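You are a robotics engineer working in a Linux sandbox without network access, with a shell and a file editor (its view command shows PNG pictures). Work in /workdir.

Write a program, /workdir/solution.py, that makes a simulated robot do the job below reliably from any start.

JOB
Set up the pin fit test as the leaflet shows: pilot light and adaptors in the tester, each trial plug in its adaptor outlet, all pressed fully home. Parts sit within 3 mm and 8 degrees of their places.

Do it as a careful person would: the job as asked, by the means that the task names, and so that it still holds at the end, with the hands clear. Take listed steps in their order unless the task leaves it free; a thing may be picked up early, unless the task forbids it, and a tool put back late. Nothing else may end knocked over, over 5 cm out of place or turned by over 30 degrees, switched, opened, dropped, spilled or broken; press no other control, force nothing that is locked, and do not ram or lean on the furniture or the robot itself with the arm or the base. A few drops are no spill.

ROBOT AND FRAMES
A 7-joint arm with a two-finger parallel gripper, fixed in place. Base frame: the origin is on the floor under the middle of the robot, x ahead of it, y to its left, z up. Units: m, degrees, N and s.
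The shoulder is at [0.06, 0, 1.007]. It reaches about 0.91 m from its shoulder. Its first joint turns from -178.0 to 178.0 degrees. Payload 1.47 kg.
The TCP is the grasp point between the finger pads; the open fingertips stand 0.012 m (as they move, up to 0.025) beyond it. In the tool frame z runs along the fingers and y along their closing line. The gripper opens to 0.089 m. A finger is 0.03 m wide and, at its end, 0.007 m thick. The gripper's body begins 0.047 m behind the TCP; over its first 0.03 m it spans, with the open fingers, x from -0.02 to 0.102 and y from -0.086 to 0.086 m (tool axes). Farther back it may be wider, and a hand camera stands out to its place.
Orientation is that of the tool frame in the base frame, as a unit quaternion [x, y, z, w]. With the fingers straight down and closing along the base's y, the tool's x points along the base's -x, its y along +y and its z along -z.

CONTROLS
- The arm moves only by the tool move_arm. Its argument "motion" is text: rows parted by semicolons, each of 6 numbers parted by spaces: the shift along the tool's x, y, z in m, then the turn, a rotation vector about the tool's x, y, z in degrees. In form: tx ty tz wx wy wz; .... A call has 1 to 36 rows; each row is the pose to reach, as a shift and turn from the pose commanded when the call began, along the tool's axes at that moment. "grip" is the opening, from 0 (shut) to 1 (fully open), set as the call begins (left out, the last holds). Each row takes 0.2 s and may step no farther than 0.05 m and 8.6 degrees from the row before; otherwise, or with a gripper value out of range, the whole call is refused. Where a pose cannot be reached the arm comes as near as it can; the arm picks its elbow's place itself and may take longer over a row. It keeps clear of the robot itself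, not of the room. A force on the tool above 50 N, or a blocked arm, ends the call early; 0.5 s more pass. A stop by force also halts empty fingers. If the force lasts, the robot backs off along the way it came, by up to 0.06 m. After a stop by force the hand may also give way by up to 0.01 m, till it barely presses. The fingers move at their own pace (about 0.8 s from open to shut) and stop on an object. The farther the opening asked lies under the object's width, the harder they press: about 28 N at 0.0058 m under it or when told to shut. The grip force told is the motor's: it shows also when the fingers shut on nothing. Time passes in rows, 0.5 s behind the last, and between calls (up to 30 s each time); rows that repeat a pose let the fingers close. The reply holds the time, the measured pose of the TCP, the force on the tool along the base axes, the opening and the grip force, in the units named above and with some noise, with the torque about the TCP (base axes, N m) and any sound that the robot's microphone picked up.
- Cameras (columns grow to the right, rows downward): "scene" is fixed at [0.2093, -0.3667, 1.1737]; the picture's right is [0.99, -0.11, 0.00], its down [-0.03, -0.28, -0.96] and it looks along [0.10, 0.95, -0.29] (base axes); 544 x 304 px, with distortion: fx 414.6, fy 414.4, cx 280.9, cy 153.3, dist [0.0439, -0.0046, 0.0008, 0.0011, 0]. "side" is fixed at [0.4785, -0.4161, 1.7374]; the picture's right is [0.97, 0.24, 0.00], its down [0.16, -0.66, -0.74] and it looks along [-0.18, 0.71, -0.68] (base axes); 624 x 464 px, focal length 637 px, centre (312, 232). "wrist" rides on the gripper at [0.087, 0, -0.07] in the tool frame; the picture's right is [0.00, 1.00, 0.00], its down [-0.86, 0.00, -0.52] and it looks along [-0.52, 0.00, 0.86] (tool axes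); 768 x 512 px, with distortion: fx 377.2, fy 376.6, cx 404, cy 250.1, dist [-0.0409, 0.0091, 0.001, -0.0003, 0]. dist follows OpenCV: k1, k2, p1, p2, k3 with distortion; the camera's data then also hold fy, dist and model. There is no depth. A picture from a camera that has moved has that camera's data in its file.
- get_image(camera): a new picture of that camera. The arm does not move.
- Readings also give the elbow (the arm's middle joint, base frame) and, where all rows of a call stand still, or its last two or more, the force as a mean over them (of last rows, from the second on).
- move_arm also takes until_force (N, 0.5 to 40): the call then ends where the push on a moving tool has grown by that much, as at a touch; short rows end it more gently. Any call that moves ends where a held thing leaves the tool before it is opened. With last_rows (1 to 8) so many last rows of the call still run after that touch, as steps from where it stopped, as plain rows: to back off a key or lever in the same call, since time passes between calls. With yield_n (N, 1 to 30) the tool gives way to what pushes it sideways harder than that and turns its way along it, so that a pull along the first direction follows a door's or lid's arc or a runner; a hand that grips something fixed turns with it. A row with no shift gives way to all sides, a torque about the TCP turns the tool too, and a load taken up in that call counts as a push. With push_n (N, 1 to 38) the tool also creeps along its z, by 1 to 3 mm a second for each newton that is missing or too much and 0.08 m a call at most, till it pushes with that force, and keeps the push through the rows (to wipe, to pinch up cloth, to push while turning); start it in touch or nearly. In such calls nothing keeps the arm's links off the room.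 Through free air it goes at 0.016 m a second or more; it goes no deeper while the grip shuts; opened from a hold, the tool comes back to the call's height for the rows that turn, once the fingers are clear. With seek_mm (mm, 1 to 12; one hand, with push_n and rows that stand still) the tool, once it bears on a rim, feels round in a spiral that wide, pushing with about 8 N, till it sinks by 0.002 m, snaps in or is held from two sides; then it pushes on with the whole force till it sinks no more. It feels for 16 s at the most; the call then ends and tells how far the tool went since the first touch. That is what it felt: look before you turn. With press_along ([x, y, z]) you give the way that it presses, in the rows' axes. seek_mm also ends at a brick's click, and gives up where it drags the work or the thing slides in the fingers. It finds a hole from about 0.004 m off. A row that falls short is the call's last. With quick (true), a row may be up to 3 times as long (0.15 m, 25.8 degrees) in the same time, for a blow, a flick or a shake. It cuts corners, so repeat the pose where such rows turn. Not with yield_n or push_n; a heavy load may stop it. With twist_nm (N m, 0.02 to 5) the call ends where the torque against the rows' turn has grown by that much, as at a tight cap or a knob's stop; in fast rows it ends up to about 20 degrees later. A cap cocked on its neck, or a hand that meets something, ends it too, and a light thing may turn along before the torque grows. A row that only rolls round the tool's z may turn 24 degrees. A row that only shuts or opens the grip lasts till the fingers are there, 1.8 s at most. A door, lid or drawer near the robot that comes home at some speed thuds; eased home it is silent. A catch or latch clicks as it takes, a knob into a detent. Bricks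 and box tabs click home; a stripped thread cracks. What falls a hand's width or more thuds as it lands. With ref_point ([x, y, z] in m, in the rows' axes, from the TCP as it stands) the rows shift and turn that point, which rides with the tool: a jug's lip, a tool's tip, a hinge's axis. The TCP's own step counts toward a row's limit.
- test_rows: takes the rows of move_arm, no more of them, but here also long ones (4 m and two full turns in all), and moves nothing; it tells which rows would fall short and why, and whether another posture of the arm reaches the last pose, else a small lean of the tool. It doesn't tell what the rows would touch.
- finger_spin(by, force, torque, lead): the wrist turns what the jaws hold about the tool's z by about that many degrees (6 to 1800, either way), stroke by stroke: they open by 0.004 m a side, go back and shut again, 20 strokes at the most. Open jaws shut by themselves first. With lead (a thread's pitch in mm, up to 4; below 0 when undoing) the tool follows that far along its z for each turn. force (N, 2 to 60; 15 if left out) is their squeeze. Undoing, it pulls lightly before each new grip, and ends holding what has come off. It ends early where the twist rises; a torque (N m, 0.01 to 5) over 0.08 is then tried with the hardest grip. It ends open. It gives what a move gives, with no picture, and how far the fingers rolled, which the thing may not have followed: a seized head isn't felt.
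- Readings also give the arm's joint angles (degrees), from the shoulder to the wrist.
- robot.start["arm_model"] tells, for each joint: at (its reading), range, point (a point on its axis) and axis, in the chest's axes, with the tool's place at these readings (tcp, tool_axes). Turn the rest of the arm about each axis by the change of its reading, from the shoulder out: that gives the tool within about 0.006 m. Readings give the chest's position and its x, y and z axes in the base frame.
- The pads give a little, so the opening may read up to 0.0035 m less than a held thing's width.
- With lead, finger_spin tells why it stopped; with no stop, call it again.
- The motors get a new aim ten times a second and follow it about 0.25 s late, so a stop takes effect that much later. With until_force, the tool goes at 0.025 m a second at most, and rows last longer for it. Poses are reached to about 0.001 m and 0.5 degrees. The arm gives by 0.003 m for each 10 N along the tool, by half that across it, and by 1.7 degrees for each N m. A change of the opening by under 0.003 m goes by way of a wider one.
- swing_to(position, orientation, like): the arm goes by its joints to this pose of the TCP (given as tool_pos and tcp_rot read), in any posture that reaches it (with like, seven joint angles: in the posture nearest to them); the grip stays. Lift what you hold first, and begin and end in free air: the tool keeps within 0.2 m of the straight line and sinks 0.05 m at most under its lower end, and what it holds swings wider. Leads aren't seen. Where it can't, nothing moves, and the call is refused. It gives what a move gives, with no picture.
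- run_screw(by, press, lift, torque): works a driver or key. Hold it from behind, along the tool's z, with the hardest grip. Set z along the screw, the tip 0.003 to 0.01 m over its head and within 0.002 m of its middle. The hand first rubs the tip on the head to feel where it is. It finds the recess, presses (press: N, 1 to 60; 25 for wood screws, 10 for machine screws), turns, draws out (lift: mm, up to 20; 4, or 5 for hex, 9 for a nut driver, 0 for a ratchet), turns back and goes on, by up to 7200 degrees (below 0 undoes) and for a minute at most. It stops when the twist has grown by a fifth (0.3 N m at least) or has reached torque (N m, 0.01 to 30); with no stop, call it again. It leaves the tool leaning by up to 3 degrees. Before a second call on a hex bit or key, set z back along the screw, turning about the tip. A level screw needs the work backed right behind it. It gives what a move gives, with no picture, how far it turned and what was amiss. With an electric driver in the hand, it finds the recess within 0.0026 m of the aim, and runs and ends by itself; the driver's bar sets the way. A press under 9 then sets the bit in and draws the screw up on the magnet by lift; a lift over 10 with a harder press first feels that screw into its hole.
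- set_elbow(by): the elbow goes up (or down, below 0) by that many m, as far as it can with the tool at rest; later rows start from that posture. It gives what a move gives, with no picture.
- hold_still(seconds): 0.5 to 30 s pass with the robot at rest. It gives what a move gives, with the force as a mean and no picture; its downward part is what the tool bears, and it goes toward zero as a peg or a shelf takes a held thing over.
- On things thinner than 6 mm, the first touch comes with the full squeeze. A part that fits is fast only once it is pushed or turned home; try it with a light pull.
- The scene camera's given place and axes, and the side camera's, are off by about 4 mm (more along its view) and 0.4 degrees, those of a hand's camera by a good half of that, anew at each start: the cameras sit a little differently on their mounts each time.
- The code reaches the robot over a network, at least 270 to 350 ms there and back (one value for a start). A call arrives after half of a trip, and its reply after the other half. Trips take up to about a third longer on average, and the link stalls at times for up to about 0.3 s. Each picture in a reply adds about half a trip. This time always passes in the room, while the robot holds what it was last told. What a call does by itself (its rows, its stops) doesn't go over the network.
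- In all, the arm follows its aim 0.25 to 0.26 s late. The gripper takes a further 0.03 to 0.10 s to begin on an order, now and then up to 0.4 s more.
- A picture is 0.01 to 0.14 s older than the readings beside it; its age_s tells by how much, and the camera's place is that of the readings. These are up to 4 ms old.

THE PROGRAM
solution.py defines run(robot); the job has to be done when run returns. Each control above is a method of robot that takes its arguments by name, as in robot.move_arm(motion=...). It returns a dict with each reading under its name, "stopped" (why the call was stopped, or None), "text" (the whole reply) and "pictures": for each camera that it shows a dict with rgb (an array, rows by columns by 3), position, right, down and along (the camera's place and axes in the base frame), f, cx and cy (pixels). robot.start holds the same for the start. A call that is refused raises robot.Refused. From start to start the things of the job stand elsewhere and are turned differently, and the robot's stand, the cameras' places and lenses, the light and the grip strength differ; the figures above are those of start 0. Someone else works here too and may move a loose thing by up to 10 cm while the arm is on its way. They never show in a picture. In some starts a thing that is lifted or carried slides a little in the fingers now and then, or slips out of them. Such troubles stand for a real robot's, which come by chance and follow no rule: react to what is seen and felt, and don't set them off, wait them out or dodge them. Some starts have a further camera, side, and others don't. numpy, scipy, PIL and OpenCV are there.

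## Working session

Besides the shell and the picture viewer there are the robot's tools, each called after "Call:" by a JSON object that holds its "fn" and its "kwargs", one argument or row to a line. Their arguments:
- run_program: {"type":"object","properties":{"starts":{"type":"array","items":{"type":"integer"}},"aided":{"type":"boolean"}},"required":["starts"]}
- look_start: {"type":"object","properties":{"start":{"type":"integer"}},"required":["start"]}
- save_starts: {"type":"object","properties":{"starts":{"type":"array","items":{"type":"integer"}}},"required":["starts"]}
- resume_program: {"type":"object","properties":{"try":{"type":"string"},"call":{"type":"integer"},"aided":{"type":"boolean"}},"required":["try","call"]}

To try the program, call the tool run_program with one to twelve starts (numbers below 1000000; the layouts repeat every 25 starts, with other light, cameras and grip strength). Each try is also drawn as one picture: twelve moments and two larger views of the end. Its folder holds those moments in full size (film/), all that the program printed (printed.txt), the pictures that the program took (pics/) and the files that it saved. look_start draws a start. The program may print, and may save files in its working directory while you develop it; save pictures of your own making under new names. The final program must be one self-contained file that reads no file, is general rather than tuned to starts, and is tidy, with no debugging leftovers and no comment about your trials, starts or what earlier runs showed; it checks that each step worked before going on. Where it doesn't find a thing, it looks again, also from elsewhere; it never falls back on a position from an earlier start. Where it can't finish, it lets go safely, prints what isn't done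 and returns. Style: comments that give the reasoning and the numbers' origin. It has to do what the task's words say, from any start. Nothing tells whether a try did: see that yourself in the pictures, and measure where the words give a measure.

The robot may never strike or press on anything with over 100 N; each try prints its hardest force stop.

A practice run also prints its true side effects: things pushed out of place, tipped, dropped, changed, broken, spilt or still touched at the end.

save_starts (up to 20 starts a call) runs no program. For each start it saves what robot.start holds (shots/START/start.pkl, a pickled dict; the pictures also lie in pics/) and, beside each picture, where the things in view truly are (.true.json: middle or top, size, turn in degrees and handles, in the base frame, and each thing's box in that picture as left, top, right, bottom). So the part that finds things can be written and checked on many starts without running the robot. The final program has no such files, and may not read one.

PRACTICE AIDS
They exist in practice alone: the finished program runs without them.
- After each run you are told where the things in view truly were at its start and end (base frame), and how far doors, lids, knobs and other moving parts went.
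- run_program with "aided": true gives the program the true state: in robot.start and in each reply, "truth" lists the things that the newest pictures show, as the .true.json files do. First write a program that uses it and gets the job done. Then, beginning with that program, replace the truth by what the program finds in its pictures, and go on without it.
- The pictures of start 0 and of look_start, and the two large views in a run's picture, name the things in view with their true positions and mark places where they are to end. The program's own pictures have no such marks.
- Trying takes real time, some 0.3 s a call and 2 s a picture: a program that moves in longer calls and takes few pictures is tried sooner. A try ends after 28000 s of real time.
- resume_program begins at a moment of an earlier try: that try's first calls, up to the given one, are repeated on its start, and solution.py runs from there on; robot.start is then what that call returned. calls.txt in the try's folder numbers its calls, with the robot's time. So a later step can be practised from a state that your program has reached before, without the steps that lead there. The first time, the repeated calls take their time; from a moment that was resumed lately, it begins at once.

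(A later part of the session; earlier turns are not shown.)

```bash
cd /workdir; cat src/60_parts.py src/70_eye.py
```

```text
# ---------------------------------------------------------------- finding the parts

def ramp(value, zero, one):
    return np.clip((value - zero) / (one - zero), 0, 1)


def likeness(rgb, colour):
    """How well each pixel's colour suits a part, from 0 to 1."""
    hue, saturation, value = np.moveaxis(cv2.cvtColor(np.maximum(rgb, 1e-3).astype(np.float32), cv2.COLOR_RGB2HSV), -1, 0)
    if colour == "white":
        return ramp(saturation, 0.42, 0.25) * ramp(value, 60, 120) * np.maximum(ramp(saturation, 0.24, 0.14), ramp(np.abs(hue - 165), 35, 55))
    if colour == "black":
        return ramp(value, 150, 70) * ramp(saturation * value, 38, 22) * np.maximum(ramp(saturation, 0.2, 0.12), ramp(np.abs(hue - 155), 30, 50))
    middle, width, least = HUES[colour]
    return ramp(np.abs((hue - middle + 180) % 360 - 180), width + 8, width) * ramp(saturation, least - 0.15, least + 0.05) * ramp(value, 10, 25)


HUES = {"red": (0, 9, 0.5), "orange": (28, 9, 0.65), "yellow": (49, 7, 0.62), "green": (139, 13, 0.43), "blue": (216, 10, 0.55)}


def edge_tensor(rgb, blur=1.0):
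    """Gradient products (xx, xy, yy) summed over the colours. The root evens out light and dark places."""
    image = cv2.GaussianBlur(16 * np.sqrt(np.maximum(rgb, 0) + 4), (0, 0), blur)
    dx, dy = cv2.Sobel(image, -1, 1, 0, ksize=1) / 2, cv2.Sobel(image, -1, 0, 1, ksize=1) / 2
    return np.stack([(dx * dx).mean(-1), (dx * dy).mean(-1), (dy * dy).mean(-1)], -1)


def edge_strength(tensor, normal):
    """The gradient across an edge of this normal, less that along it."""
    x, y = normal[..., 0], normal[..., 1]
    crossing = tensor[..., 0] * x * x + 2 * tensor[..., 1] * x * y + tensor[..., 2] * y * y
    return np.sqrt(np.maximum(crossing - 3 * (tensor[..., 0] + tensor[..., 2] - crossing), 0))


def tint(view, colour):
    return likeness(cv2.GaussianBlur(view.rgb, (0, 0), 0.7), colour)


@functools.lru_cache(5)
def evidence(view, colour):
    """A view's edge tensor and likeness to a colour, as one four-channel image."""
    return np.dstack([edge_tensor(view.rgb), tint(view, colour)])


# Where a part's middle can be: over the table, whose edges run 35 mm outside the board's front and right side.
SPACE = np.stack(np.meshgrid(np.arange(-410, 310, 4), np.arange(-198, 150, 4), np.arange(TABLE_Z + 7, 34, 4), indexing="ij"), -1) * MM
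HEADROOM = (GROUND + LEAFLET + PACKS).gap_to_points(SPACE)
OPEN_SPACE = HEADROOM > 6 * MM
CLOTH = Boxes.spanning(*[(*patch, TABLE_Z - 1, TABLE_Z) for patch in (
    (-1500, -260, -192, 900), (-260, 295, -192, -155), (260, 295, -155, 900), (-260, 260, 55, 900))])
BACKDROPS = {"black": CLOTH, "white": LEAFLET + TESTER, "yellow": PACKS, "blue": PACKS}


def votes(view, shape, colour, kit):
    """For each cell of OPEN_SPACE that the view sees: how much of a ball there, as thick as the part, has its colour."""
    if view.cells is None:
        points = carry(kit, SPACE[OPEN_SPACE])
        pixels = view.project(points).astype(np.float32)
        seen = view.sees(pixels)
        seen[seen] = ~(TESTER + LEAFLET).at(kit).hide(view.eye, points[seen])
        view.cells = pixels[seen], (view.focal[0] / ((points[seen] - view.eye) @ view.frame[:3, 2])).astype(np.float32), seen
    pixels, scale, seen = view.cells
    # A colour tells less where the scene behind the cell has it too.
    eye = carry(inverse(kit), view.eye).astype(np.float32)
    usual = BACKDROPS.get(colour, Boxes()).hide(eye, eye + 2 * (SPACE[OPEN_SPACE][seen].astype(np.float32) - eye))
    like = tint(view, colour)
    if colour == "black":
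        # The cloth is nearly as dark, but has light dashes all over; the slots' rims are thinner than those.
        grey = cv2.medianBlur(np.clip(view.rgb.mean(-1), 0, 255).astype(np.uint8), 5)
        dashes = ramp(np.log((grey + 10.0) / (cv2.morphologyEx(grey, cv2.MORPH_OPEN, np.ones((11, 11))) + 10.0)), 0.1, 0.3)
        like = like * (1 - cv2.dilate(dashes, np.ones((7, 7))))
    sums, clear = cv2.integral((like * view.clear).astype(np.float32), sdepth=cv2.CV_32F), cv2.integral(view.clear, sdepth=cv2.CV_32F)
    half = (scale * (9 if shape is ADAPTOR else 6) * MM)[:, None]
    corners = [(np.clip(pixels + 0.5 + half * [x, y], 0, view.clear.shape[::-1]), x * y) for x in (-1, 1) for y in (-1, 1)]
    share = sum(sign * sample(sums, at) for at, sign in corners) / np.maximum(sum(sign * sample(clear, at) for at, sign in corners), 1)
    return np.log(0.1 + np.clip(share, 0, 1) ** 2 * np.where(usual, 0.4, 1)) - np.log(0.1), seen


def spot(shape, colour, views, kit, taken, count):
    """The places, outside the boxes `taken`, where most views show the colour: a list of (strength, place)."""
    total, sights = np.zeros((2, OPEN_SPACE.sum()), np.float32)
    for view in views:
        vote, seen = votes(view, shape, colour, kit)
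        total[seen] += vote
        sights += seen
    volume = np.zeros(OPEN_SPACE.shape, np.float32)
    volume[OPEN_SPACE] = total / (sights + 0.7) / np.log(11)
    volume = ndimage.gaussian_filter(volume * (HEADROOM > (11 if shape is ADAPTOR else 6) * MM), 1, mode="constant")
    places, strengths = carry(kit, SPACE[volume > 0.15]), volume[volume > 0.15]
    strengths[taken.gap_to_points(places) < 6 * MM] = 0
    found = []
    while len(found) < count and strengths.max(initial=0) > 0:
        # The middle of the strong cells round the strongest is nearer the part's middle than that cell is.
        apart = np.linalg.norm(places - places[strengths.argmax()], axis=1)
        weights = np.maximum(strengths - 0.8 * strengths.max(), 0) * (apart < 0.035)
        found.append((strengths.max(), np.average(places, 0, weights)))
        strengths[(apart < 0.015) | (np.linalg.norm(places - found[-1][1], axis=1) < 0.03)] = 0
    return found


def facing_frame(centre, eye):
    z = unit(eye - centre)
    x = unit(np.cross(UP + [1e-3, 0, 0], z))
    return pose(np.c_[x, np.cross(z, x), z], centre)


def all_turns(shape):
    """Orientations some 13 degrees apart; those that look alike are there once."""
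    if shape is PILOT:
        rolls, ups = [0.0], ball(300)
    else:
        rolls, ups = np.arange(0, 180, 13.85), ball(260)
        ups = ups[ups[:, 2] > -0.1] if shape is ADAPTOR else ups
    frames = np.array([facing_frame(np.zeros(3), up)[:3, :3] for up in ups])
    return (frames[:, None] @ about("z", np.array(rolls))).reshape(-1, 3, 3)


def search(shape, colour, views, centre, reach=0.015, keep=16):
    """Try every orientation and place near a centre against the views' edges and colours: the best poses."""
    cell, fine, sectors = 3 * MM, 5, 8
    turns, half = all_turns(shape), int(np.ceil(1.3 * reach / cell))
    size = half + 19  # a part reaches 19 cells from its middle at the most
    axis = (np.arange((2 * size + 1) * fine) - size * fine - fine // 2) * cell / fine
    steps = np.arange(-int(reach / cell), int(reach / cell) + 1) * cell
    shifts = np.stack(np.meshgrid(steps, steps, steps), -1).reshape(-1, 3)
    shifts = shifts[np.linalg.norm(shifts, axis=1) < 1.25 * reach]
    total = np.zeros((len(turns), len(shifts)), np.float32)
    for view in views:
        frame, span = facing_frame(centre, view.eye), np.linalg.norm(view.eye - centre)
        rgb, seen = plane_picture(view, frame, axis, axis)
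        tensor, like = edge_tensor(rgb, 1.2), likeness(rgb, colour)
        seen = cv2.erode(seen.astype(np.uint8), np.ones((7, 7)))
        layers = []
        for angle in np.arange(sectors) * np.pi / sectors:
            strength = edge_strength(tensor, np.array([np.cos(angle), np.sin(angle)], np.float32))
            layers.append(cv2.dilate(strength / (strength + 3), np.ones((5, 5))) - 0.35)
        layers += [1.5 * (like - 0.7), 0.6 * (0.5 - like)]  # for points inside the outline, and just outside it
        layers = np.array([(cv2.blur(layer * seen, (fine, fine)) * 40)[fine // 2::fine, fine // 2::fine] for layer in layers]).astype(np.int8)
        windows = np.lib.stride_tricks.sliding_window_view(layers, (2 * half + 1,) * 2, (1, 2))
        local = frame[:3, :3].T @ turns
        points, out, kind, _ = (table[(local[:, 2] @ Shape.SIDES.T).argmax(1)] for table in shape.sketches)
        normal = out @ np.swapaxes(local, 1, 2)
        sector = np.round(np.arctan2(normal[..., 1], normal[..., 0]) * sectors / np.pi).astype(int) % sectors
        core = np.broadcast_to(shape.core[:16], (len(turns), 16, 3))
        rim = np.argsort(kind != RIM, 1, kind="stable")[:, :20:2, None]
        points = np.concatenate([points, core, np.take_along_axis(points + 4 * MM * out, rim, 1)], 1)
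        layer = np.concatenate([sector, np.full(core.shape[:2], sectors), np.full(rim.shape[:2], sectors + 1)], 1)
        points = (points - shape.middle) @ np.swapaxes(local, 1, 2)
        at = np.clip(np.round(points[..., :2] / (1 - points[..., 2:] / span) / cell).astype(int), -19, 19) + 19
        response = np.zeros((len(turns),) + windows.shape[-2:], np.int16)
        for k in range(layer.shape[1]):
            response += windows[layer[:, k], at[:, k, 1], at[:, k, 0]]
        moved = np.clip(np.round(shifts @ frame[:3, :2] / cell).astype(int), -half, half) + half
        total += response[:, moved[:, 1], moved[:, 0]]
    best, score = total.argmax(1), total.max(1)
    poses = pose(turns, centre + shifts[best]) @ pose(at=-shape.middle)
    chosen = []
    while len(chosen) < keep:
        chosen.append(score.argmax())
        score[unlike(shape, poses, poses[chosen[-1]]) < 7 * MM] = -np.inf
    return poses[chosen]


def unlike(shape, poses, other):
    """How far apart poses are, as the way that the body's farthest point would go."""
    probes = shape.middle + (np.array([[0, 0, 0.025], [0, 0, -0.025]]) if shape is PILOT else 0.025 * np.r_[np.eye(3), -np.eye(3)])
    twins = other @ pose(at=shape.middle) @ pose(HALF_TURNS[:4 if shape is ADAPTOR else 2]) @ pose(at=-shape.middle)
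    return np.linalg.norm(carry(poses, probes)[..., None, :, :] - carry(twins, probes), axis=-1).max(-1).min(-1)


TRUST = np.array([1.0, 0.25, 0.5, 1.0])  # by kind: folds are rounded and shine, blades mirror what is round them


def match_edges(shape, colour, view, poses, reach, hiders, count=80, kinds=(RIM, CREASE, PIN, MARK)):
    """Look across each edge of the posed shape, up to `reach`, for the edge in the picture.

    Returns points, outward directions, kinds, weights (0 where unseen), offsets to the edges found, and their clarity."""
    at, out, kind, length = shape.contour(carry(inverse(poses), view.eye), count, kinds)
    at, out = carry(poses, at), out @ np.swapaxes(poses[:, :3, :3], 1, 2)
    pixels = view.project(at)
    step = view.project(at + MM * out) - pixels
    places = np.linspace(-1.15, 1.15, 17) * reach
    profile = sample(evidence(view, colour), pixels[..., None, :] + (places / MM)[:, None] * step[..., None, :])
    strength = edge_strength(profile, unit(step)[..., None, :])
    # The outline has the part's colour 1 mm inside it.
    inside = profile[..., np.maximum(np.arange(17) - max(1, round(MM / (places[1] - places[0]))), 0), 3]
    clarity = strength / (strength + 3) * np.where((kind == RIM)[..., None], 0.35 + 0.65 * inside, 1)
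    crest = (strength >= np.roll(strength, 1, -1)) & (strength >= np.roll(strength, -1, -1))
    k = (clarity * crest * (1 - 0.4 * (places / reach) ** 2))[..., 1:-1].argmax(-1)[..., None] + 1
    offset = peak(np.take_along_axis(strength, k + np.arange(-1, 2), -1), places[7:10])[0] + places[k[..., 0]]
    seen = view.sees(pixels + step) & view.sees(pixels - step) & ~hiders.hide(view.eye, at)
    weight = seen * length[:, None] / MM * np.linalg.norm(step, axis=-1) * TRUST[kind]  # in pixels of edge
    return at, out, kind, weight, offset, np.take_along_axis(clarity * crest, k, -1)[..., 0]


def refine(shape, colour, views, poses, reaches, hiders, count=80, stiffness=None):
    """Pull poses onto the edges in the views. `stiffness` (6 x 6, base axes, about the middle) holds them to where they began."""
    gone = np.zeros((len(poses), 6))
    hold = np.diag([1, 1, 1, 4e-4, 4e-4, 4e-4]) * 2.0
    for reach in reaches:
        middle = carry(poses, shape.middle)
        found = [match_edges(shape, colour, view, poses, reach * MM, hiders, count) for view in views]
        at, out, _, weight, offset, clarity = (np.concatenate(column, 1) for column in zip(*found))
        slope = np.concatenate([out, np.cross(at - middle[:, None], out)], -1)
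        step = np.zeros_like(gone)
        for scale in (0.8, 0.5, 0.3):
            miss = offset - (slope @ step[..., None])[..., 0]
            pull = np.swapaxes(slope * (weight * clarity ** 2 / (1 + (miss / (scale * reach * MM)) ** 2) ** 2)[..., None], 1, 2)
            prior = np.zeros((6, 6)) if stiffness is None else stiffness
            step = np.linalg.solve(pull @ slope + hold + prior, pull @ offset[..., None] - prior @ gone[..., None])[..., 0]
        gone += step
        poses = pose(spin(step[:, 3:]), middle + step[:, :3]) @ shifted(poses, -middle)
    return poses


def support(shape, colour, views, poses, hiders, kinds=(RIM, CREASE, PIN, MARK), count=120):
    """For each pose and view: the share of its edges that are found in place, and how many pixels of edge are in sight."""
    shares, sights = [], []
    for view in views:
        _, _, _, weight, offset, clarity = match_edges(shape, colour, view, poses, 1.6 * MM, hiders, count, kinds)
        sights.append(weight.sum(1))
        shares.append((weight * clarity * np.exp(-0.5 * (offset / (0.6 * MM)) ** 2)).sum(1) / np.maximum(sights[-1], 1e-9))
    return np.array(shares).T, np.array(sights).T


def filled(shape, colour, views, poses, hiders):
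    """For each pose and view: how well the body's inside has the part's colour (nan where it is out of sight)."""
    points, out = carry(poses, shape.core), []
    for view in views:
        pixels = view.project(points)
        seen = view.sees(pixels) & ~hiders.hide(view.eye, points)
        like = sample(evidence(view, colour), pixels)[..., 3]
        out.append(np.where(seen.sum(1) > 5, (like * seen).sum(1) / np.maximum(seen.sum(1), 1), np.nan))
    return np.array(out).T


def sunk(shape, poses, kit):
    """How deep the posed parts reach into board, rests, tester or table; below 0 they hover by that much."""
    points = carry(inverse(kit) @ poses, shape.skin[::2])
    return np.where(HOLES.gap_to_points(points) < 0, 0, -GROUND.gap_to_points(points)).max(-1)


def pick_twin(shape, colour, views, guess, kit, hiders):
    """Of the poses in which the body looks the same, the one whose blades and slots are seen and have room.

    Also returns its lead over the best one that differs, in pixels of edge."""
    poses = guess @ shape.twins
    share, sight = support(shape, colour, views, poses, hiders, (PIN, MARK), 60)
    # A fifth of any outline finds an edge by chance.
    score = ((share - 0.2) * sight).sum(1) - 8 * np.maximum(sunk(shape, poses, kit) / MM - 2, 0)
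    best = score.argmax()
    rivals = score[np.abs(turn_between(poses, poses[best]) - (90 if shape is PILOT else 180)) < 70]
    return poses[best], score[best] - rivals.max(initial=-np.inf)


def best_views(views, place, hiders, count):
    """The views that show a place best: near, clear of fingers, and from different sides."""
    ring = place + 0.02 * ball(14)
    worth = np.array([np.mean(view.sees(view.project(ring)) & ~hiders.hide(view.eye, ring)) ** 2
                      / max(np.linalg.norm(view.eye - place), 0.15) for view in views])
    sides, chosen = np.array([view.eye - place for view in views]), []
    while len(chosen) < count and worth.max(initial=0) > 0.5:
        chosen.append(views[worth.argmax()])
        worth = worth * ramp(angle_between(sides, sides[worth.argmax()]), 0, 40)
    return chosen


def merit(shape, colour, views, poses, hiders):
    """How well poses explain the views: the share of edges found, marked down where the inside is the wrong colour."""
    share, sight = support(shape, colour, views, poses, hiders)
    share = share * (0.5 + 0.5 * ramp(np.nan_to_num(filled(shape, colour, views, poses, hiders), nan=0.5), 0.1, 0.6))
    return (share * sight).sum(1) / (sight.sum(1) + 20)


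def fit_near(shape, colour, views, place, kit, hiders):
    """The pose near a place that suits the views best, and its merit."""
    views = best_views(views, place, hiders, 4)
    if len(views) < 2:
        return 0.0, None
    poses = search(shape, colour, views, place, 0.021 if shape is ADAPTOR else 0.015)
    poses = refine(shape, colour, views, poses, (4, 4, 3, 2), hiders, 50)
    poses = poses[np.argsort(-merit(shape, colour, views, poses, hiders))[:3]]
    poses = np.array([pick_twin(shape, colour, views, guess, kit, hiders)[0] for guess in poses])
    poses = refine(shape, colour, views, poses, (2, 1.5), hiders)
    score = merit(shape, colour, views, poses, hiders) * ramp(sunk(shape, poses, kit), 12 * MM, 3 * MM)
    return score.max(), poses[score.argmax()]


# ---------------------------------------------------------------- looking

DOWNWARD = np.diag([-1.0, 1.0, -1.0])


def leaning(leans, headings, rolls):
    """Tool orientations: pointing down, rolled about its z, then leant towards each heading."""
    tips = [(0, 0)] + [(lean, heading) for lean in leans for heading in headings]
    return np.array([about("z", heading) @ about("y", -lean) @ about("z", roll) @ DOWNWARD
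                     for lean, heading in tips for roll in rolls])


def bearing(heading, rise):
    return about("z", heading) @ about("y", -rise) @ [1.0, 0.0, 0.0]


class Eye:
    """The hand's camera: where to put it, and pictures with its seat on the hand corrected."""

    TURNS = leaning((15, 30, 45), range(0, 360, 30), range(0, 360, 30))
    # Things are looked at 12 degrees off the picture's middle, where the fingers never cover them.
    RAY = np.array([-np.sin(np.radians(19)), 0, np.cos(np.radians(19))])

    def __init__(self, arm):
        self.arm, self.slip, self.pairs = arm, np.eye(4), []
        camera = camera_frame(arm.robot.start["pictures"]["wrist"])
        self.seat = pose((inverse(arm.tool) @ camera)[:3, :3], CAMERA_SEAT)
        self.compare(camera)

    def compare(self, camera):
        """The camera's given places agree with one another to 0.2 mm, but tool_pos strays from them by up to 3 mm: fit that."""
        self.pairs.append((self.arm.reading, camera))
        readings, cameras = (np.array(column) for column in zip(*self.pairs))
        slope = np.concatenate([np.broadcast_to(np.eye(3), (len(readings), 3, 3)), readings[:, :3, :3]], 2).reshape(-1, 6)
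        misses = (cameras @ inverse(self.seat) - readings)[:, :3, 3].ravel()
        self.arm.bias = np.linalg.solve(slope.T @ slope + 0.01 * np.eye(6), slope.T @ misses)

    def find_fingers(self, views):
        """Correct the camera's seat by where the open fingers show: in the mean of many pictures they stand dark on grey."""
        view, mean = views[0], np.mean([view.rgb.mean(-1) for view in views], 0, dtype=np.float32)
        # The outer sides and the ends of both fingers, on the face that is turned to the camera.
        marks = ([((15, side * 53.05, z), (0, side, 0)) for side in (-1, 1) for z in range(-1, 10)]
                 + [((15, side * y, 12.45), (0, 0, 1)) for side in (-1, 1) for y in np.arange(48.5, 52, 0.5)])
        points, outward = (np.array(column, float) for column in zip(*marks))
        points, shift = points * MM, np.zeros(3)
        ray = points - carry(inverse(view.tool), view.eye)
        slope = outward - np.outer(np.sum(outward * ray, 1) / ray[:, 0], [1, 0, 0])
        for reach in (3 * MM, 1.5 * MM):
            places = np.linspace(-reach, reach, 41)
            profile = sample(mean, view.project(carry(view.tool, (points + shift)[:, None] + places[:, None] * outward[:, None])))
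            offset, _ = peak(ndimage.gaussian_filter1d(profile, 6 * MM / reach, order=1), places)
            step = np.linalg.lstsq(slope, offset, rcond=None)[0]
            shift += step
        print("fingers", (shift / MM).round(2), np.std(offset - slope @ step).round(5))  # DEBUG
        if np.std(offset - slope @ step) < 0.4 * MM:
            self.seat = pose(at=-shift) @ self.seat

    def view_of(self, picture, gap):
        view = View(picture, camera_frame(picture) @ inverse(self.seat), gap)
        view.mount(self.slip)
        in_sight = fingers(gap) + Boxes(palm(gap).frames[:4], palm(gap).halves[:4])
        for corners in view.project(in_sight.at(view.tool).corners()).reshape(-1, 8, 2):
            cv2.fillConvexPoly(view.clear, cv2.convexHull(np.round(corners).astype(np.int32)), 0)
        return view

    def snap(self):
        # The arm creeps on for some tenths of a second, and a picture is older than its readings.
        self.arm.wait(1)
        picture = self.arm.robot.get_image(camera="wrist")["pictures"]["wrist"]
        self.compare(camera_frame(picture))
        return self.view_of(picture, self.arm.gap)

    def look(self, target, span, dislike, obstacles, hiders):
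        """Take a picture of a point from `span` away, or as much farther as the hand needs.

        dislike(directions from the point) rates the choices. Returns None if the arm can take none."""
        towards, boxes = -self.TURNS @ self.RAY, hand(self.arm.gap)
        spans = span + np.array([0, 0.012, 0.025, 0.04, 0.06, 0.09])
        tools = pose(self.TURNS, target + spans[:, None, None] * towards - self.TURNS @ self.seat[:3, 3])
        clear = boxes.clearance(tools, obstacles).reshape(len(spans), -1) > 0.013
        tools, spans = tools[clear.argmax(0), np.arange(len(towards))], spans[clear.argmax(0)]
        cost = dislike(towards) + 3 * hiders.hide(target, target + spans[:, None] * towards) + (spans - span) / 0.03
        free = np.nonzero(clear.any(0))[0]
        free = free[np.argsort(cost[free])[:200]]
        joints, strain = self.arm.kin.solve(tools[free])
        cost = cost[free] + 0.6 * strain + np.abs(joints - self.arm.joints).max(1) / 250
        for i in np.argsort(cost)[:6]:
            if np.isfinite(cost[i]) and self.arm.room(joints[i:i + 1], boxes, obstacles)[0] > 0.012:
                try:
                    self.arm.travel(tools[free[i]], joints[i], boxes, obstacles)
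                    return self.snap()
                except NoWay:
                    continue
        return None
```

```bash
cd /workdir; cat src/75_plan.py
```

```text
# ---------------------------------------------------------------- planning holds

def opposite_faces(shape, axis, width):
    """Jaws across the body: (closing direction, width, points midway between its two faces)."""
    first, width = unit(np.cross(axis, [0.6, 0.0, 0.8])), width * MM
    plane = np.stack(np.meshgrid(*[np.arange(-39, 40, 1.5) * MM] * 2), -1).reshape(-1, 2) @ [first, np.cross(axis, first)]
    points = shape.middle + plane
    inside = [np.min([shape.depth(planes, points + side * (width / 2 - 0.3 * MM) * axis) for planes in shape.planes], 0) < 0
              for side in (-1, 1)]
    return axis, width, points[np.all(inside, 0)]


def end_to_end(shape):
    """Jaws on the top and on both blades' tips: good only for moving a part out of a corner."""
    # A plug's flat top lies steady even with one blade gripped, so its patch counts as wider than the tips are.
    spans = (-7, -1, 1, 7) if shape is PLUG else (-7, 7)
    return UP, shape.top + BLADE * MM, np.array([(x * MM, y * MM, (shape.top - BLADE * MM) / 2) for x in spans for y in (-2, 2)])


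class Holds:
    """The ways to hold a shape in some jaws, as tool frames in the part's frame.

    Holds of one family differ only in where the pads lie on the faces."""

    def __init__(self, shape, jaws, across):
        rows = []
        for axis, width, face in jaws:
            first = unit(np.cross(axis, UP if abs(axis[2]) < 0.5 else [1.0, 0, 0]))
            turns = np.array([np.c_[side * first, side * axis, np.cross(first, axis)] @ about("y", angle)
                              for side in (-1, 1) for angle in np.arange(0, 360, 7.5)])
            tips = np.array([(x, 0, z) for x in across for z in (-10, -6, -2, 1, 3, 5, 8, 11, 14, 18, 22)]) * MM
            frames = (pose(turns, face.mean(0))[:, None] @ pose(at=tips - [0, 0, fingertip(width)])).reshape(-1, 4, 4)
            family = np.repeat(np.arange(len(turns)), len(tips)) + 1000 * len(rows)
            patches = [self.patch(batch, face, width) for batch in np.split(frames, len(turns))]
            centre, spread, cover = (np.concatenate(column) for column in zip(*patches))
            # Friction resists pivoting by the patch's spread; the push home acts along the blades.
            lever = np.abs(np.cross(centre, UP) @ axis)
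            # Pads that end at the rim of a narrow face may slip off it.
            keep = np.nonzero((spread > 3.5 * MM) & (cover > 2.5 * MM))[0]
            keep = keep[(fingers(width + 3 * MM).clearance(frames[keep], shape.solid) > 0.5 * MM)
                        & (palm(width).clearance(frames[keep], shape.solid) > 4 * MM)]
            flaw = (np.maximum(0, 7 * MM - spread) / (2.5 * MM) + np.maximum(0, 8 * MM - cover) / (4 * MM)
                    + 0.4 * lever / np.maximum(spread, MM) + 0.01 * np.abs(carry(inverse(frames), shape.middle)[:, 0]) / MM)
            rows.append((frames[keep], np.full(len(keep), width), family[keep], flaw[keep] + 1.5 * (width > shape.top + MM and axis[2] > 0.5)))
        self.frames, self.width, self.family, self.flaw = (np.concatenate(column) for column in zip(*rows))

    @staticmethod
    def patch(frames, face, width):
        """Of the patch of a face that the pads cover: its centre, its spread, and how far it reaches up the pads."""
        local = carry(inverse(frames), face)
        depth = fingertip(width) - local[..., 2]
        touch = (np.abs(local[..., 0]) < 14 * MM) & (depth > MM) & (depth < 39 * MM)
        count = np.maximum(touch.sum(1), 1)
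        centre = touch @ face / count[:, None]
        return centre, np.sqrt((touch * np.sum((face - centre[:, None]) ** 2, -1)).sum(1) / count), np.where(touch, depth, 0).max(1)


@functools.cache
def holds_of(shape):
    x, y, z = np.eye(3)
    if shape is ADAPTOR:
        return Holds(shape, [opposite_faces(shape, *jaws) for jaws in ((x, 35.9), (y, 65.8), (z, ADAPTOR_TOP))], range(-24, 25, 6))
    if shape is PILOT:
        jaws = [opposite_faces(shape, about("z", angle) @ x, 27.8) for angle in range(0, 180, 15)]
        return Holds(shape, jaws + [end_to_end(shape)], range(-10, 11, 5))
    return Holds(shape, [opposite_faces(shape, x, 27.3), opposite_faces(shape, y, 15.7), end_to_end(shape)], range(-16, 17, 4))


def way_out(tools):
    """The steepest direction in which open fingers slide off what stands between them."""
    closing = tools[..., :3, 1]
    return unit(UP - closing[..., 2:] * closing)


@dataclasses.dataclass
class Stop:
    """The hand where it takes or leaves a part."""
    kind: str           # what the part is in or on: "outlet", "hole" or "ground"
    place: np.ndarray   # of the part
    hold: np.ndarray    # the tool in the part's frame
    width: float        # of the part between the pads
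    opening: float      # of the fingers round the part
    tool: np.ndarray
    out: np.ndarray     # where the open fingers have slid off the part
    above: np.ndarray   # straight over `tool`, higher than any loose part
    joints: np.ndarray  # the posture there


class Planner:
    """Chooses the hold for one part, and a place on the way if no one hold will do."""

    SHORTS = np.array([0, 2, 4, 6]) * MM  # the hand may stop that far short in an outlet: the blades are in by 9 mm then

    def __init__(self, arm, shape, kit, fixed, loose, bold=False):
        self.arm, self.shape, self.kit, self.fixed, self.loose = arm, shape, kit, fixed, loose
        self.holds = holds_of(shape)
        # A part's place is known to 0.6 mm. The hand keeps twice that from all things, and the open fingers
        # four times that from the part; a bold plan counts on the finger boxes being 1.5 mm too thick.
        self.least, self.spare = (0.2 * MM, 1.6 * MM) if bold else (1.2 * MM, 2.5 * MM)

    def room(self, tools, width, spare):
        """Room round the hand. Loose parts get 1.5 mm more, as they topple, and the palm 4 mm more."""
        jaws = fingers(width + 2 * spare, width)
        room = jaws.clearance(tools, self.fixed, 8 * MM)
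        i = np.nonzero(room > 0)[0]
        room[i] = np.minimum(room[i], jaws.clearance(tools[i], self.loose, 10 * MM) - 1.5 * MM)
        i = np.nonzero(room > 0)[0]
        room[i] = np.minimum(room[i], palm(width + 2 * spare).clearance(tools[i], self.fixed + self.loose, 12 * MM) - 4 * MM)
        return room

    def rate(self, place, among, shorts=(0,)):
        """What each hold costs with the part at a place."""
        holds, tools = self.holds, place @ self.holds.frames
        cost = np.full(len(tools), np.inf)
        among = among & (tools[:, 2, 2] < -0.1) & (np.abs(tools[:, 2, 1]) < 0.85)
        for width, short in itertools.product(np.unique(holds.width[among]), shorts):
            i = np.nonzero(among & (holds.width == width) & np.isinf(cost))[0]
            room = self.room(shifted(tools[i], short * UP), width, self.spare)
            i, room = i[room > self.least], room[room > self.least]
            cost[i] = np.maximum(0, 4.5 * MM - room) / (4 * MM) + short / (8 * MM)
        # One hold of each family stands for all of it in the test of reach.
        free = np.nonzero(np.isfinite(cost))[0]
        free = free[np.argsort(cost[free] + holds.flaw[free])]
        _, first, member = np.unique(holds.family[free], return_index=True, return_inverse=True)
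        cost[free] += 0.7 * self.arm.kin.solve(tools[free[first]])[1][member]
        return cost

    def rate_outlet(self, place, among):
        """As rate, for plugging in: an upright hand pushes straightest, and the camera should see the pilot's blades."""
        cost = self.rate(place, among, self.SHORTS) + 1.2 * (1 + self.holds.frames[:, 2, 2]) + 0.5 * self.holds.flaw
        if self.shape is PILOT:
            cost += np.maximum(0, 65 - angle_between(carry(self.holds.frames, CAMERA_SEAT), UP)) / 20
        return cost

    def stop(self, kind, place, hold, width):
        """Work out one hold at one place in full; None if the arm or the way out doesn't allow it."""
        tools = shifted(place @ hold, self.SHORTS[:1 if kind == "ground" else None, None] * UP)
        tools = tools[self.room(tools, width, self.spare) > self.least]
        if not len(tools) or tools[0, 2, 2] > -0.05:
            return None
        tool, solid = tools[0], self.shape.solid.at(inverse(hold))
        lowest = (hand(width + 14 * MM) + solid).at(tool).corners()[:, 2].min()
        # 65 mm take a plug's blades over its neighbour.
        above = shifted(tool, max(0.065, self.kit[2, 3] + CEILING * MM + 0.01 - lowest) * UP)
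        out = shifted(tool, 0.04 * way_out(tool))
        joints, strain = self.arm.kin.solve(tool)
        raised, reached = self.arm.kin.follow(np.array([out, above]), np.repeat(joints, 2, 0))
        if not (np.isfinite(strain[0]) and reached.all() and np.isfinite(self.arm.kin.strain(raised)).all()):
            return None
        if self.arm.room(joints, Boxes(), self.fixed + self.loose)[0] < 0.01:
            return None
        # The fingers open as wide as they can without coming nearer to anything than they have to.
        path = np.concatenate([np.linspace(tool, out, 7), np.linspace(out, above, 5)[1:]])
        rooms = {spare: self.room(path, width, spare).min() for spare in (7 * MM, 5.5 * MM, 4 * MM, self.spare)}
        spare = max(rooms, key=lambda spare: min(rooms[spare], spare - MM))
        own = min(palm(width).clearance(path, solid.at(tool)).min() - 3 * MM,
                  fingers(width + 2 * spare).clearance(path[6:], solid.at(tool)).min() - MM)
        if rooms[spare] < 0.5 * self.least or own < 0:
            return None
        return Stop(kind, place, hold, width, width + 2 * spare, tool, out, above, raised[1])

    def best(self, cost, start, kind, end):
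        """The cheapest hold that works out at both places: (its cost, its family, both stops)."""
        tried = []
        for i in np.argsort(cost)[:600]:
            if np.isinf(cost[i]) or len(tried) > 30:
                break
            if tried.count(self.holds.family[i]) < 2:
                tried.append(self.holds.family[i])
                take = self.stop("ground", start, self.holds.frames[i], self.holds.width[i])
                leave = take and self.stop(kind, end, take.hold, take.width)
                if leave:
                    return cost[i], tried[-1], take, leave
        return np.inf, None, None, None

    def waysides(self, now):
        """Where a part can wait to be taken anew: upright in a rest's hole, or lying on a free patch of the board."""
        places = [self.kit @ pose(about("z", turn), np.array([x, y, REST_Z]) * MM) for x, y in REST_HOLES for turn in (0, 180)]
        places = [("hole", place) for place in places  # with its weight on the rest
                  if RAISED.at(self.kit).gap_to_points(carry(place, self.shape.middle * [1, 1, 0])) < MM]
        if self.shape is ADAPTOR:
            lying = [about("y", 90), about("y", -90), about("x", 180)]
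        elif self.shape is PLUG:
            lying = about("x", 90) @ about("z", np.arange(0, 360, 90))
        else:
            lying = [about("x", 90) @ about("z", np.degrees(np.arctan2(now[2, 0], now[2, 1])))]
        spots = np.array([(x, y, BOARD_Z) for x in range(-135, 136, 15) for y in (-115, -100, -85)]
                         + [(x, y, BOARD_Z) for x in (-133, 133) for y in (-60, -30, 0)]) * MM
        for rot, yaw, side in itertools.product(lying, range(0, 360, 30), (-1, 1)):
            foot = np.r_[(rot @ self.shape.middle)[:2], (self.shape.skin @ rot[2]).min()]
            poses = self.kit @ pose(about("z", yaw), spots[spots[:, 0] * side > 0]) @ pose(rot, -foot)
            room = self.shape.solid.clearance(poses, RAISED.at(self.kit) + self.loose, 0.05)
            if room.max() > 6 * MM:
                places.append(("ground", poses[room.argmax()]))
        return [(kind, place) for kind, place in places
                if self.shape.solid.clearance(place, self.loose)[0] > 6 * MM and unlike(self.shape, place, now) > 0.015]

    @staticmethod
    def few(cost, count=1500):
        """An even sample of the holds that cost at most 3 more than the best."""
        good = np.nonzero(cost < cost.min() + 3)[0]
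        return np.isin(np.arange(len(cost)), np.random.default_rng(0).permutation(good)[:count])

    def plan(self, start, goals, shunned=()):
        """The next move towards one of the goals, or with none just to a free place: (family, both stops), or None.

        A straight move is taken unless it is poor (a cost over 3.5) and a way with a halt is cheaper."""
        anyhow = np.ones(len(self.holds.flaw), bool)
        taking = self.rate(start, anyhow) + self.holds.flaw + 2 * np.sum(self.holds.family[:, None] == np.array(shunned), 1)
        plans = [self.best(taking + self.rate_outlet(goal, np.isfinite(taking)), start, "outlet", goal) for goal in goals]
        cheapest, *plan = min(plans, key=lambda plan: plan[0], default=(np.inf, None))
        if cheapest > 3.5 and np.isfinite(taking).any():
            endings = [self.rate_outlet(goal, anyhow) + self.holds.flaw for goal in goals]
            ending = np.min(endings, 0) if goals else np.full(len(anyhow), np.inf)
            first, second, halts = self.few(taking), self.few(ending), []
            for kind, place in self.waysides(start):
                leaving = 1.5 + taking + self.rate(place, first) + 0.6 * (kind == "hole") * (1 + self.holds.frames[:, 2, 2])
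                # With no way on from there yet, a place where the part stands more upright may still open one.
                dead_end = 12 - 2 * place[2, 2]
                if leaving.min() + min(ending.min(), dead_end) < cheapest:
                    onward = self.rate(place, second)
                    halts.append((leaving.min() + min((onward + ending).min(), dead_end), kind, place, leaving, onward, dead_end))
            for hope, kind, place, leaving, onward, dead_end in sorted(halts, key=lambda halt: halt[0])[:25]:
                if hope < cheapest:
                    cost, *moves = self.best(leaving, start, kind, place)
                    cost += min([dead_end] + [self.best(onward + ending, place, "outlet", goal)[0] for ending, goal in zip(endings, goals)])
                    if cost < cheapest:
                        cheapest, plan = cost, moves
        return plan if np.isfinite(cheapest) else None
```

```bash
cd /workdir; cat src/80_scene.py
```

```text
# ---------------------------------------------------------------- knowing where things are

@dataclasses.dataclass(eq=False)
class Part:
    name: str
    colour: str
    shape: Shape
    host: "Part"              # the adaptor that it plugs into; None for the tester
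    outlet: tuple             # mm, in the host's frame
    place: np.ndarray = None  # None while it is not known
    last: np.ndarray = None   # where its middle was last known to be
    merit: float = 0.0        # of the fit that gave the place
    home: bool = False
    alarms: int = 0           # how often it seemed to have been moved
    shunned: tuple = ()       # families of holds that failed on it

    def middle(self):
        return carry(self.place, self.shape.middle)

    def put(self, place):
        self.place = place
        self.last = self.last if place is None else self.middle()


def leaflet_steps():
    """The parts in the leaflet's order. The adaptors' bodies point to the leaflet, so their second outlets are the far ones."""
    white = Part("white adaptor", "white", ADAPTOR, None, (-OUTLET_STEP, OUTLET_Y, 0))
    black = Part("black adaptor", "black", ADAPTOR, None, (OUTLET_STEP, OUTLET_Y, 0))
    far, near = (0, ADAPTOR_PITCH, ADAPTOR_TOP), (0, 0, ADAPTOR_TOP)
    return [Part("pilot light", "orange", PILOT, None, (0, OUTLET_Y, 0)), white, black,
            Part("blue plug", "blue", PLUG, white, far), Part("green plug", "green", PLUG, black, far),
            Part("yellow plug", "yellow", PLUG, white, near), Part("red plug", "red", PLUG, black, near)]


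def firmness(axes, weights):
    """A stiffness for refine: weights along and about three axes. A whole outline in one view weighs about 75."""
    both = np.kron(np.diag([1, 0.015]), axes)  # a turn counts by the way of a point 15 mm out
    return both @ np.diag(weights) @ both.T


def bodies(parts):
    return sum((part.shape.body.at(part.place) for part in parts if part.place is not None), Boxes())


class Scene:
    """What is known of the kit and the parts, and the looking that keeps it up to date."""

    # (x, y) in the kit's frame in mm; the camera's heading and rise as seen from there; its distance.
    SURVEY = [((0, -18), -90, 55, 0.24), ((0, -18), 180, 55, 0.24), ((-280, -70), -135, 55, 0.28), ((-250, 20), 170, 65, 0.28),
              ((-280, -70), 90, 75, 0.28), ((-230, -50), -40, 55, 0.28), ((0, -120), 90, 70, 0.26), ((0, -18), 0, 55, 0.24),
              ((210, -80), -150, 55, 0.28), ((250, -70), 100, 70, 0.28), ((250, -70), -45, 55, 0.28)]

    def __init__(self, arm):
        self.arm, self.eye, self.kit, self.parts = arm, Eye(arm), None, leaflet_steps()
        self.tester = None  # its own frame: at first the kit's, but it can slide on the board
        self.leaflet = None
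        self.recent = []    # the last close pictures

    def others(self, part):
        return [other for other in self.parts if other is not part]

    def fixed(self, but=None):
        return ((GROUND + PACKS + FENCE).at(self.kit) + self.leaflet + TESTER.at(self.tester)
                + bodies(part for part in self.others(but) if part.home))

    def loose(self, but=None):
        return sum((part.shape.solid.at(part.place) for part in self.others(but) if not part.home and part.place is not None), Boxes())

    def airspace(self):
        """All that a travelling arm keeps clear of."""
        return (FENCE + ANY_PARTS).at(self.kit) + self.leaflet + bodies(self.parts)

    def hiders(self, but):
        return RAISED.at(self.kit) + self.leaflet + bodies(self.others(but))

    def goals(self, part):
        """A plug and the pilot light have like blades, and fit either way round."""
        goal = (self.tester if part.host is None else part.host.place) @ pose(at=np.array(part.outlet) * MM)
        return [goal] if part.shape is ADAPTOR else [goal, goal @ pose(about("z", 180))]

    def nearest_goal(self, part, place):
        return min(self.goals(part), key=lambda goal: turn_between(goal, place))

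    def look_from(self, target, heading, rise, span):
        wish = self.kit[:3, :3] @ bearing(heading, rise)
        return self.eye.look(target, span, lambda sides: angle_between(sides, wish) / 12, self.airspace(), self.leaflet)

    def survey(self, turn=0):
        """Pictures of the whole work place; `turn` moves every viewpoint round by so many degrees."""
        views = [self.look_from(carry(self.kit, np.r_[place, -20] * MM), heading + turn, rise, span)
                 for place, heading, rise, span in self.SURVEY]
        return [view for view in views if view is not None]

    def sightings(self):
        """Rough frames of the tester: from the first pictures, then from higher up, with the arm turned to either side."""
        yield from sorted((spot_tester(View(picture)) for picture in self.arm.robot.start["pictures"].values()), key=lambda found: -found[0])
        first = np.array(self.arm.robot.start["joint angles"])
        for turn in (0, -35, 35, 70, -70):
            for joints in (np.r_[self.arm.joints[0], -25, 0, 95, 0, 70, 0], np.r_[first[0] + turn, -25, 0, 95, 0, 70, 0]):
                self.arm.swing(self.arm.kin.chain(joints[None])[0][0], joints)
            yield spot_tester(self.eye.snap())

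    def set_kit(self, kit, shifts=(-0.05, 0.05)):
        """Until the leaflet has been measured, it counts as standing 5 cm to either side."""
        self.kit = self.tester = kit
        self.leaflet = sum((LEAFLET.at(kit @ pose(at=(shift, 0, 0))) for shift in shifts), Boxes())

    def find_tester(self):
        """Fix the kit's frame and the camera's seat; returns the pictures taken for that."""
        self.arm.open_to(FULL_GAP)
        # The tester's pattern scores about 0.8, and other things under 0.5; its plates have some 150 edge points a picture.
        for score, rough in self.sightings():
            if score < 0.5:
                continue
            self.set_kit(rough)
            view = self.look_from(rough[:3, 3], -90, 60, 0.3)
            score, rough = spot_tester(view) if view is not None else (0, None)
            if score < 0.5:
                continue
            kit, _, count = fit_tester([view], rough, self.eye.slip, free_camera=False)
            print("tester", round(score, 2), count)  # DEBUG
            if count > 60:
                self.set_kit(kit)
                views = [view] + self.survey()
                kit, self.eye.slip, count = fit_tester(views, kit, self.eye.slip)
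                self.eye.find_fingers(views)
                self.set_kit(kit, [leaflet_shift(views, kit)])
                print("tester", count, len(views), leaflet_shift(views, kit))  # DEBUG
                return views
        raise Trouble("the tester was not found")

    def follow_tester(self, views, hiders=Boxes()):
        """Take up a slide of the tester, and of all that is home in it. One picture of its plates gives that to 0.4 mm."""
        frame, _, count = fit_tester(views, self.tester, self.eye.slip, free_camera=False, hiders=hiders + bodies(self.parts))
        seen = inverse(self.tester) @ frame
        slide = pose(about("z", np.degrees(np.arctan2(seen[1, 0], seen[0, 0]))), seen[:3, 3] * [1, 1, 0])
        print("   tester", count, (seen[:3, 3] / MM).round(1), np.degrees(spin_vector(slide[:3, :3]))[2].round(1))  # DEBUG
        way = np.linalg.norm(slide[:3, 3]) + OUTLET_STEP * MM * abs(slide[1, 0])  # of the outer outlets
        if count >= 18 and abs(seen[2, 3]) < 2 * MM and 1.3 * MM < way < 12 * MM:
            move = self.tester @ slide @ inverse(self.tester)
            self.tester = move @ self.tester
            for part in self.parts:
                if part.home:
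                    part.put(move @ part.place)

    def see_tester(self):
        """Two pictures of the tester and all that is in it."""
        views = [self.look_from(carry(self.tester, [0, 0, 0.03]), heading, 42, 0.24) for heading in (-130, -50)]
        views = [view for view in views if view is not None]
        if views:
            self.follow_tester(views)
        return views

    def accept(self, part, score, place):
        # White is also the colour of plates, leaflet and glare, so chance fits reach higher there.
        if score < (0.42 if part.colour == "white" else 0.32):
            return False
        part.put(place)
        part.merit = score
        return True

    def close_views(self, part, centre, count, views=()):
        """More close pictures of a place, from well different sides; low ones show the blades under the pilot light."""
        views = list(views)

        def dislike(sides):
            cost = np.abs(np.degrees(np.arcsin(sides[:, 2])) - (28 if part.shape is PILOT else 45)) / 12
            return cost + sum(np.maximum(0, 75 - angle_between(sides, view.eye - centre)) / 15 for view in views)

        for _ in range(count):
            view = self.eye.look(centre, 0.175, dislike, self.airspace(), self.hiders(part))
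            if view is not None:
                views.append(view)
        return views

    def inspect(self, part, centre):
        """Look closely for the part at a place; tells whether it is there. A doubtful fit gets a third picture."""
        self.recent = self.close_views(part, centre, 2)
        score, place = fit_near(part.shape, part.colour, self.recent, centre, self.kit, self.hiders(part))
        if score > 0.2 and (score < 0.45 or part.shape is PILOT):
            centre = carry(place, part.shape.middle)
            self.recent = self.close_views(part, centre, 1, self.recent)
            score, place = fit_near(part.shape, part.colour, self.recent, centre, self.kit, self.hiders(part))
        return self.accept(part, score, place)

    def candidates(self, part, views):
        """Fits of the part where the views show its colour, the best first: (merit, pose, middle)."""
        fits = []
        for _, centre in spot(part.shape, part.colour, views, self.kit, bodies(self.others(part)), 7 if part.colour == "black" else 3):
            score, place = fit_near(part.shape, part.colour, views, centre, self.kit, self.hiders(part))
            fits.append((score, place, centre if score < 0.2 else carry(place, part.shape.middle)))
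            if score > 0.47:
                break
        return sorted(fits, key=lambda fit: -fit[0])

    def take_stock(self, views):
        """The plugs and the pilot light come first: they are the easiest to tell, and then don't lure the adaptors' fits."""
        for part in sorted(self.parts, key=lambda part: part.shape is ADAPTOR):
            for score, place, centre in self.candidates(part, views)[:1]:
                if not self.accept(part, score, place):
                    self.inspect(part, centre)

    def locate(self, part):
        """Get the part's place from close pictures: where it was, else round there, else anywhere."""
        if part.place is not None and self.inspect(part, part.middle()):
            return True
        part.put(None)
        if part.last is not None:
            print(f"looking round for the {part.name}")
            ground = np.r_[part.last[:2], self.kit[2, 3] - 0.02]
            views = [self.look_from(ground, heading, 62, 0.27) for heading in (-150, -30, 90)]
            fits = self.candidates(part, [view for view in views if view is not None])
            if fits and self.inspect(part, fits[0][2]):
                return True
        for turn in (40, -50):
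            print(f"looking everywhere for the {part.name}")
            if any(self.inspect(part, centre) for _, _, centre in self.candidates(part, self.survey(turn))[:3]):
                return True
        return False

    def presence(self, part, views):
        """The best merit of the part within a millimetre or two of its place, of the views that show that place from near."""
        hiders, scores = self.hiders(part), []
        for view in views:
            ring = part.middle() + 0.012 * ball(14)
            if np.linalg.norm(view.eye - part.middle()) < 0.3 and np.mean(view.sees(view.project(ring)) & ~hiders.hide(view.eye, ring)) > 0.7:
                near = refine(part.shape, part.colour, [view], part.place[None], (2, 1.5), hiders, stiffness=firmness(np.eye(3), [10] * 6))
                scores.append(merit(part.shape, part.colour, [view], near, hiders)[0])
        return max(scores, default=None)

    def missing(self, views):
        """The loose parts that the views show to have left their places; one that keeps seeming so is just hard to see."""
        scores = {part: self.presence(part, views) for part in self.parts if not part.home and part.place is not None and part.alarms < 3}
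        print("   presence", [(part.colour, round(float(score), 2), round(float(part.merit), 2)) for part, score in scores.items() if score is not None])  # DEBUG
        gone = [part for part, score in scores.items() if score is not None and score < 0.45 * part.merit]
        for part in gone:
            print(f"the {part.name} may have been moved")
            part.alarms += 1
        return gone

    def see_in_hand(self, part, hold, view):
        """The hold as a picture shows it. The pads centre and square the part, but it can slide and pivot between them."""
        view.clear[:] = 1
        shape, hiders = part.shape, fingers(self.arm.gap + 3 * MM).at(view.tool)
        pad = pose(at=(0, 0, fingertip(self.arm.gap) - 0.008))
        # Along the line of sight one picture tells little, so the guesses spread only across it.
        sight = unit(pad[:3, 3] - self.eye.seat[:3, 3])
        slides = np.array([(*np.cross(sight, [0, way * MM, 0]), 0, np.radians(turn), 0)
                           for way in (0, -3, 3, -6, 6, -10, 10, -15, 15) for turn in (0, -7, 7, -14, 14, -22, 22, -32, 32)])
        guesses = view.tool @ nudged(pad, slides) @ inverse(pad) @ inverse(hold)
        poses = refine(shape, part.colour, [view], guesses, (3, 2.5, 2, 1.5, 1), hiders, 100, firmness(view.tool[:3, :3], [3, 40, 3, 300, 3, 300]))
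        score = merit(shape, part.colour, [view], poses, hiders)
        best = np.argmax(score - 0.012 * unlike(shape, poses, guesses[0]) / MM)
        place = poses[best]
        if shape is PILOT:
            # Only the blades tell how the round body is turned; their edges count in pixels, against a mild doubt of large turns.
            turns = np.arange(-24, 25.0)
            twins = place @ pose(about("z", turns))
            share, seen = support(shape, part.colour, [view], twins, hiders, (PIN,), 80)
            place = twins[np.argmax((share * seen)[:, 0] - 0.02 * turns ** 2)]
        print("   in hand", score[best].round(2), score[0].round(2), ((inverse(view.tool) @ (place - guesses[0]))[:3, 3] / MM).round(1), np.degrees(spin_vector(view.tool[:3, :3].T @ place[:3, :3] @ guesses[0, :3, :3].T @ view.tool[:3, :3])).round(1))  # DEBUG
        return inverse(place) @ view.tool

    def see_seated(self, part):
        """Take up how a seated adaptor is turned: its blades have a degree or two of play, and the far outlet is 34 mm out."""
        views = self.close_views(part, part.middle(), 2)
        if views:
            flat = firmness(self.kit[:3, :3], [40, 40, 3000, 3000, 3000, 10])
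            seen = refine(part.shape, part.colour, views, part.place[None], (2, 1.5, 1), self.hiders(part), stiffness=flat)[0]
            print("   seated", ((inverse(part.place) @ seen)[:3, 3] / MM).round(1), np.degrees(spin_vector((inverse(part.place) @ seen)[:3, :3])).round(1))  # DEBUG
            part.put(seen)
```

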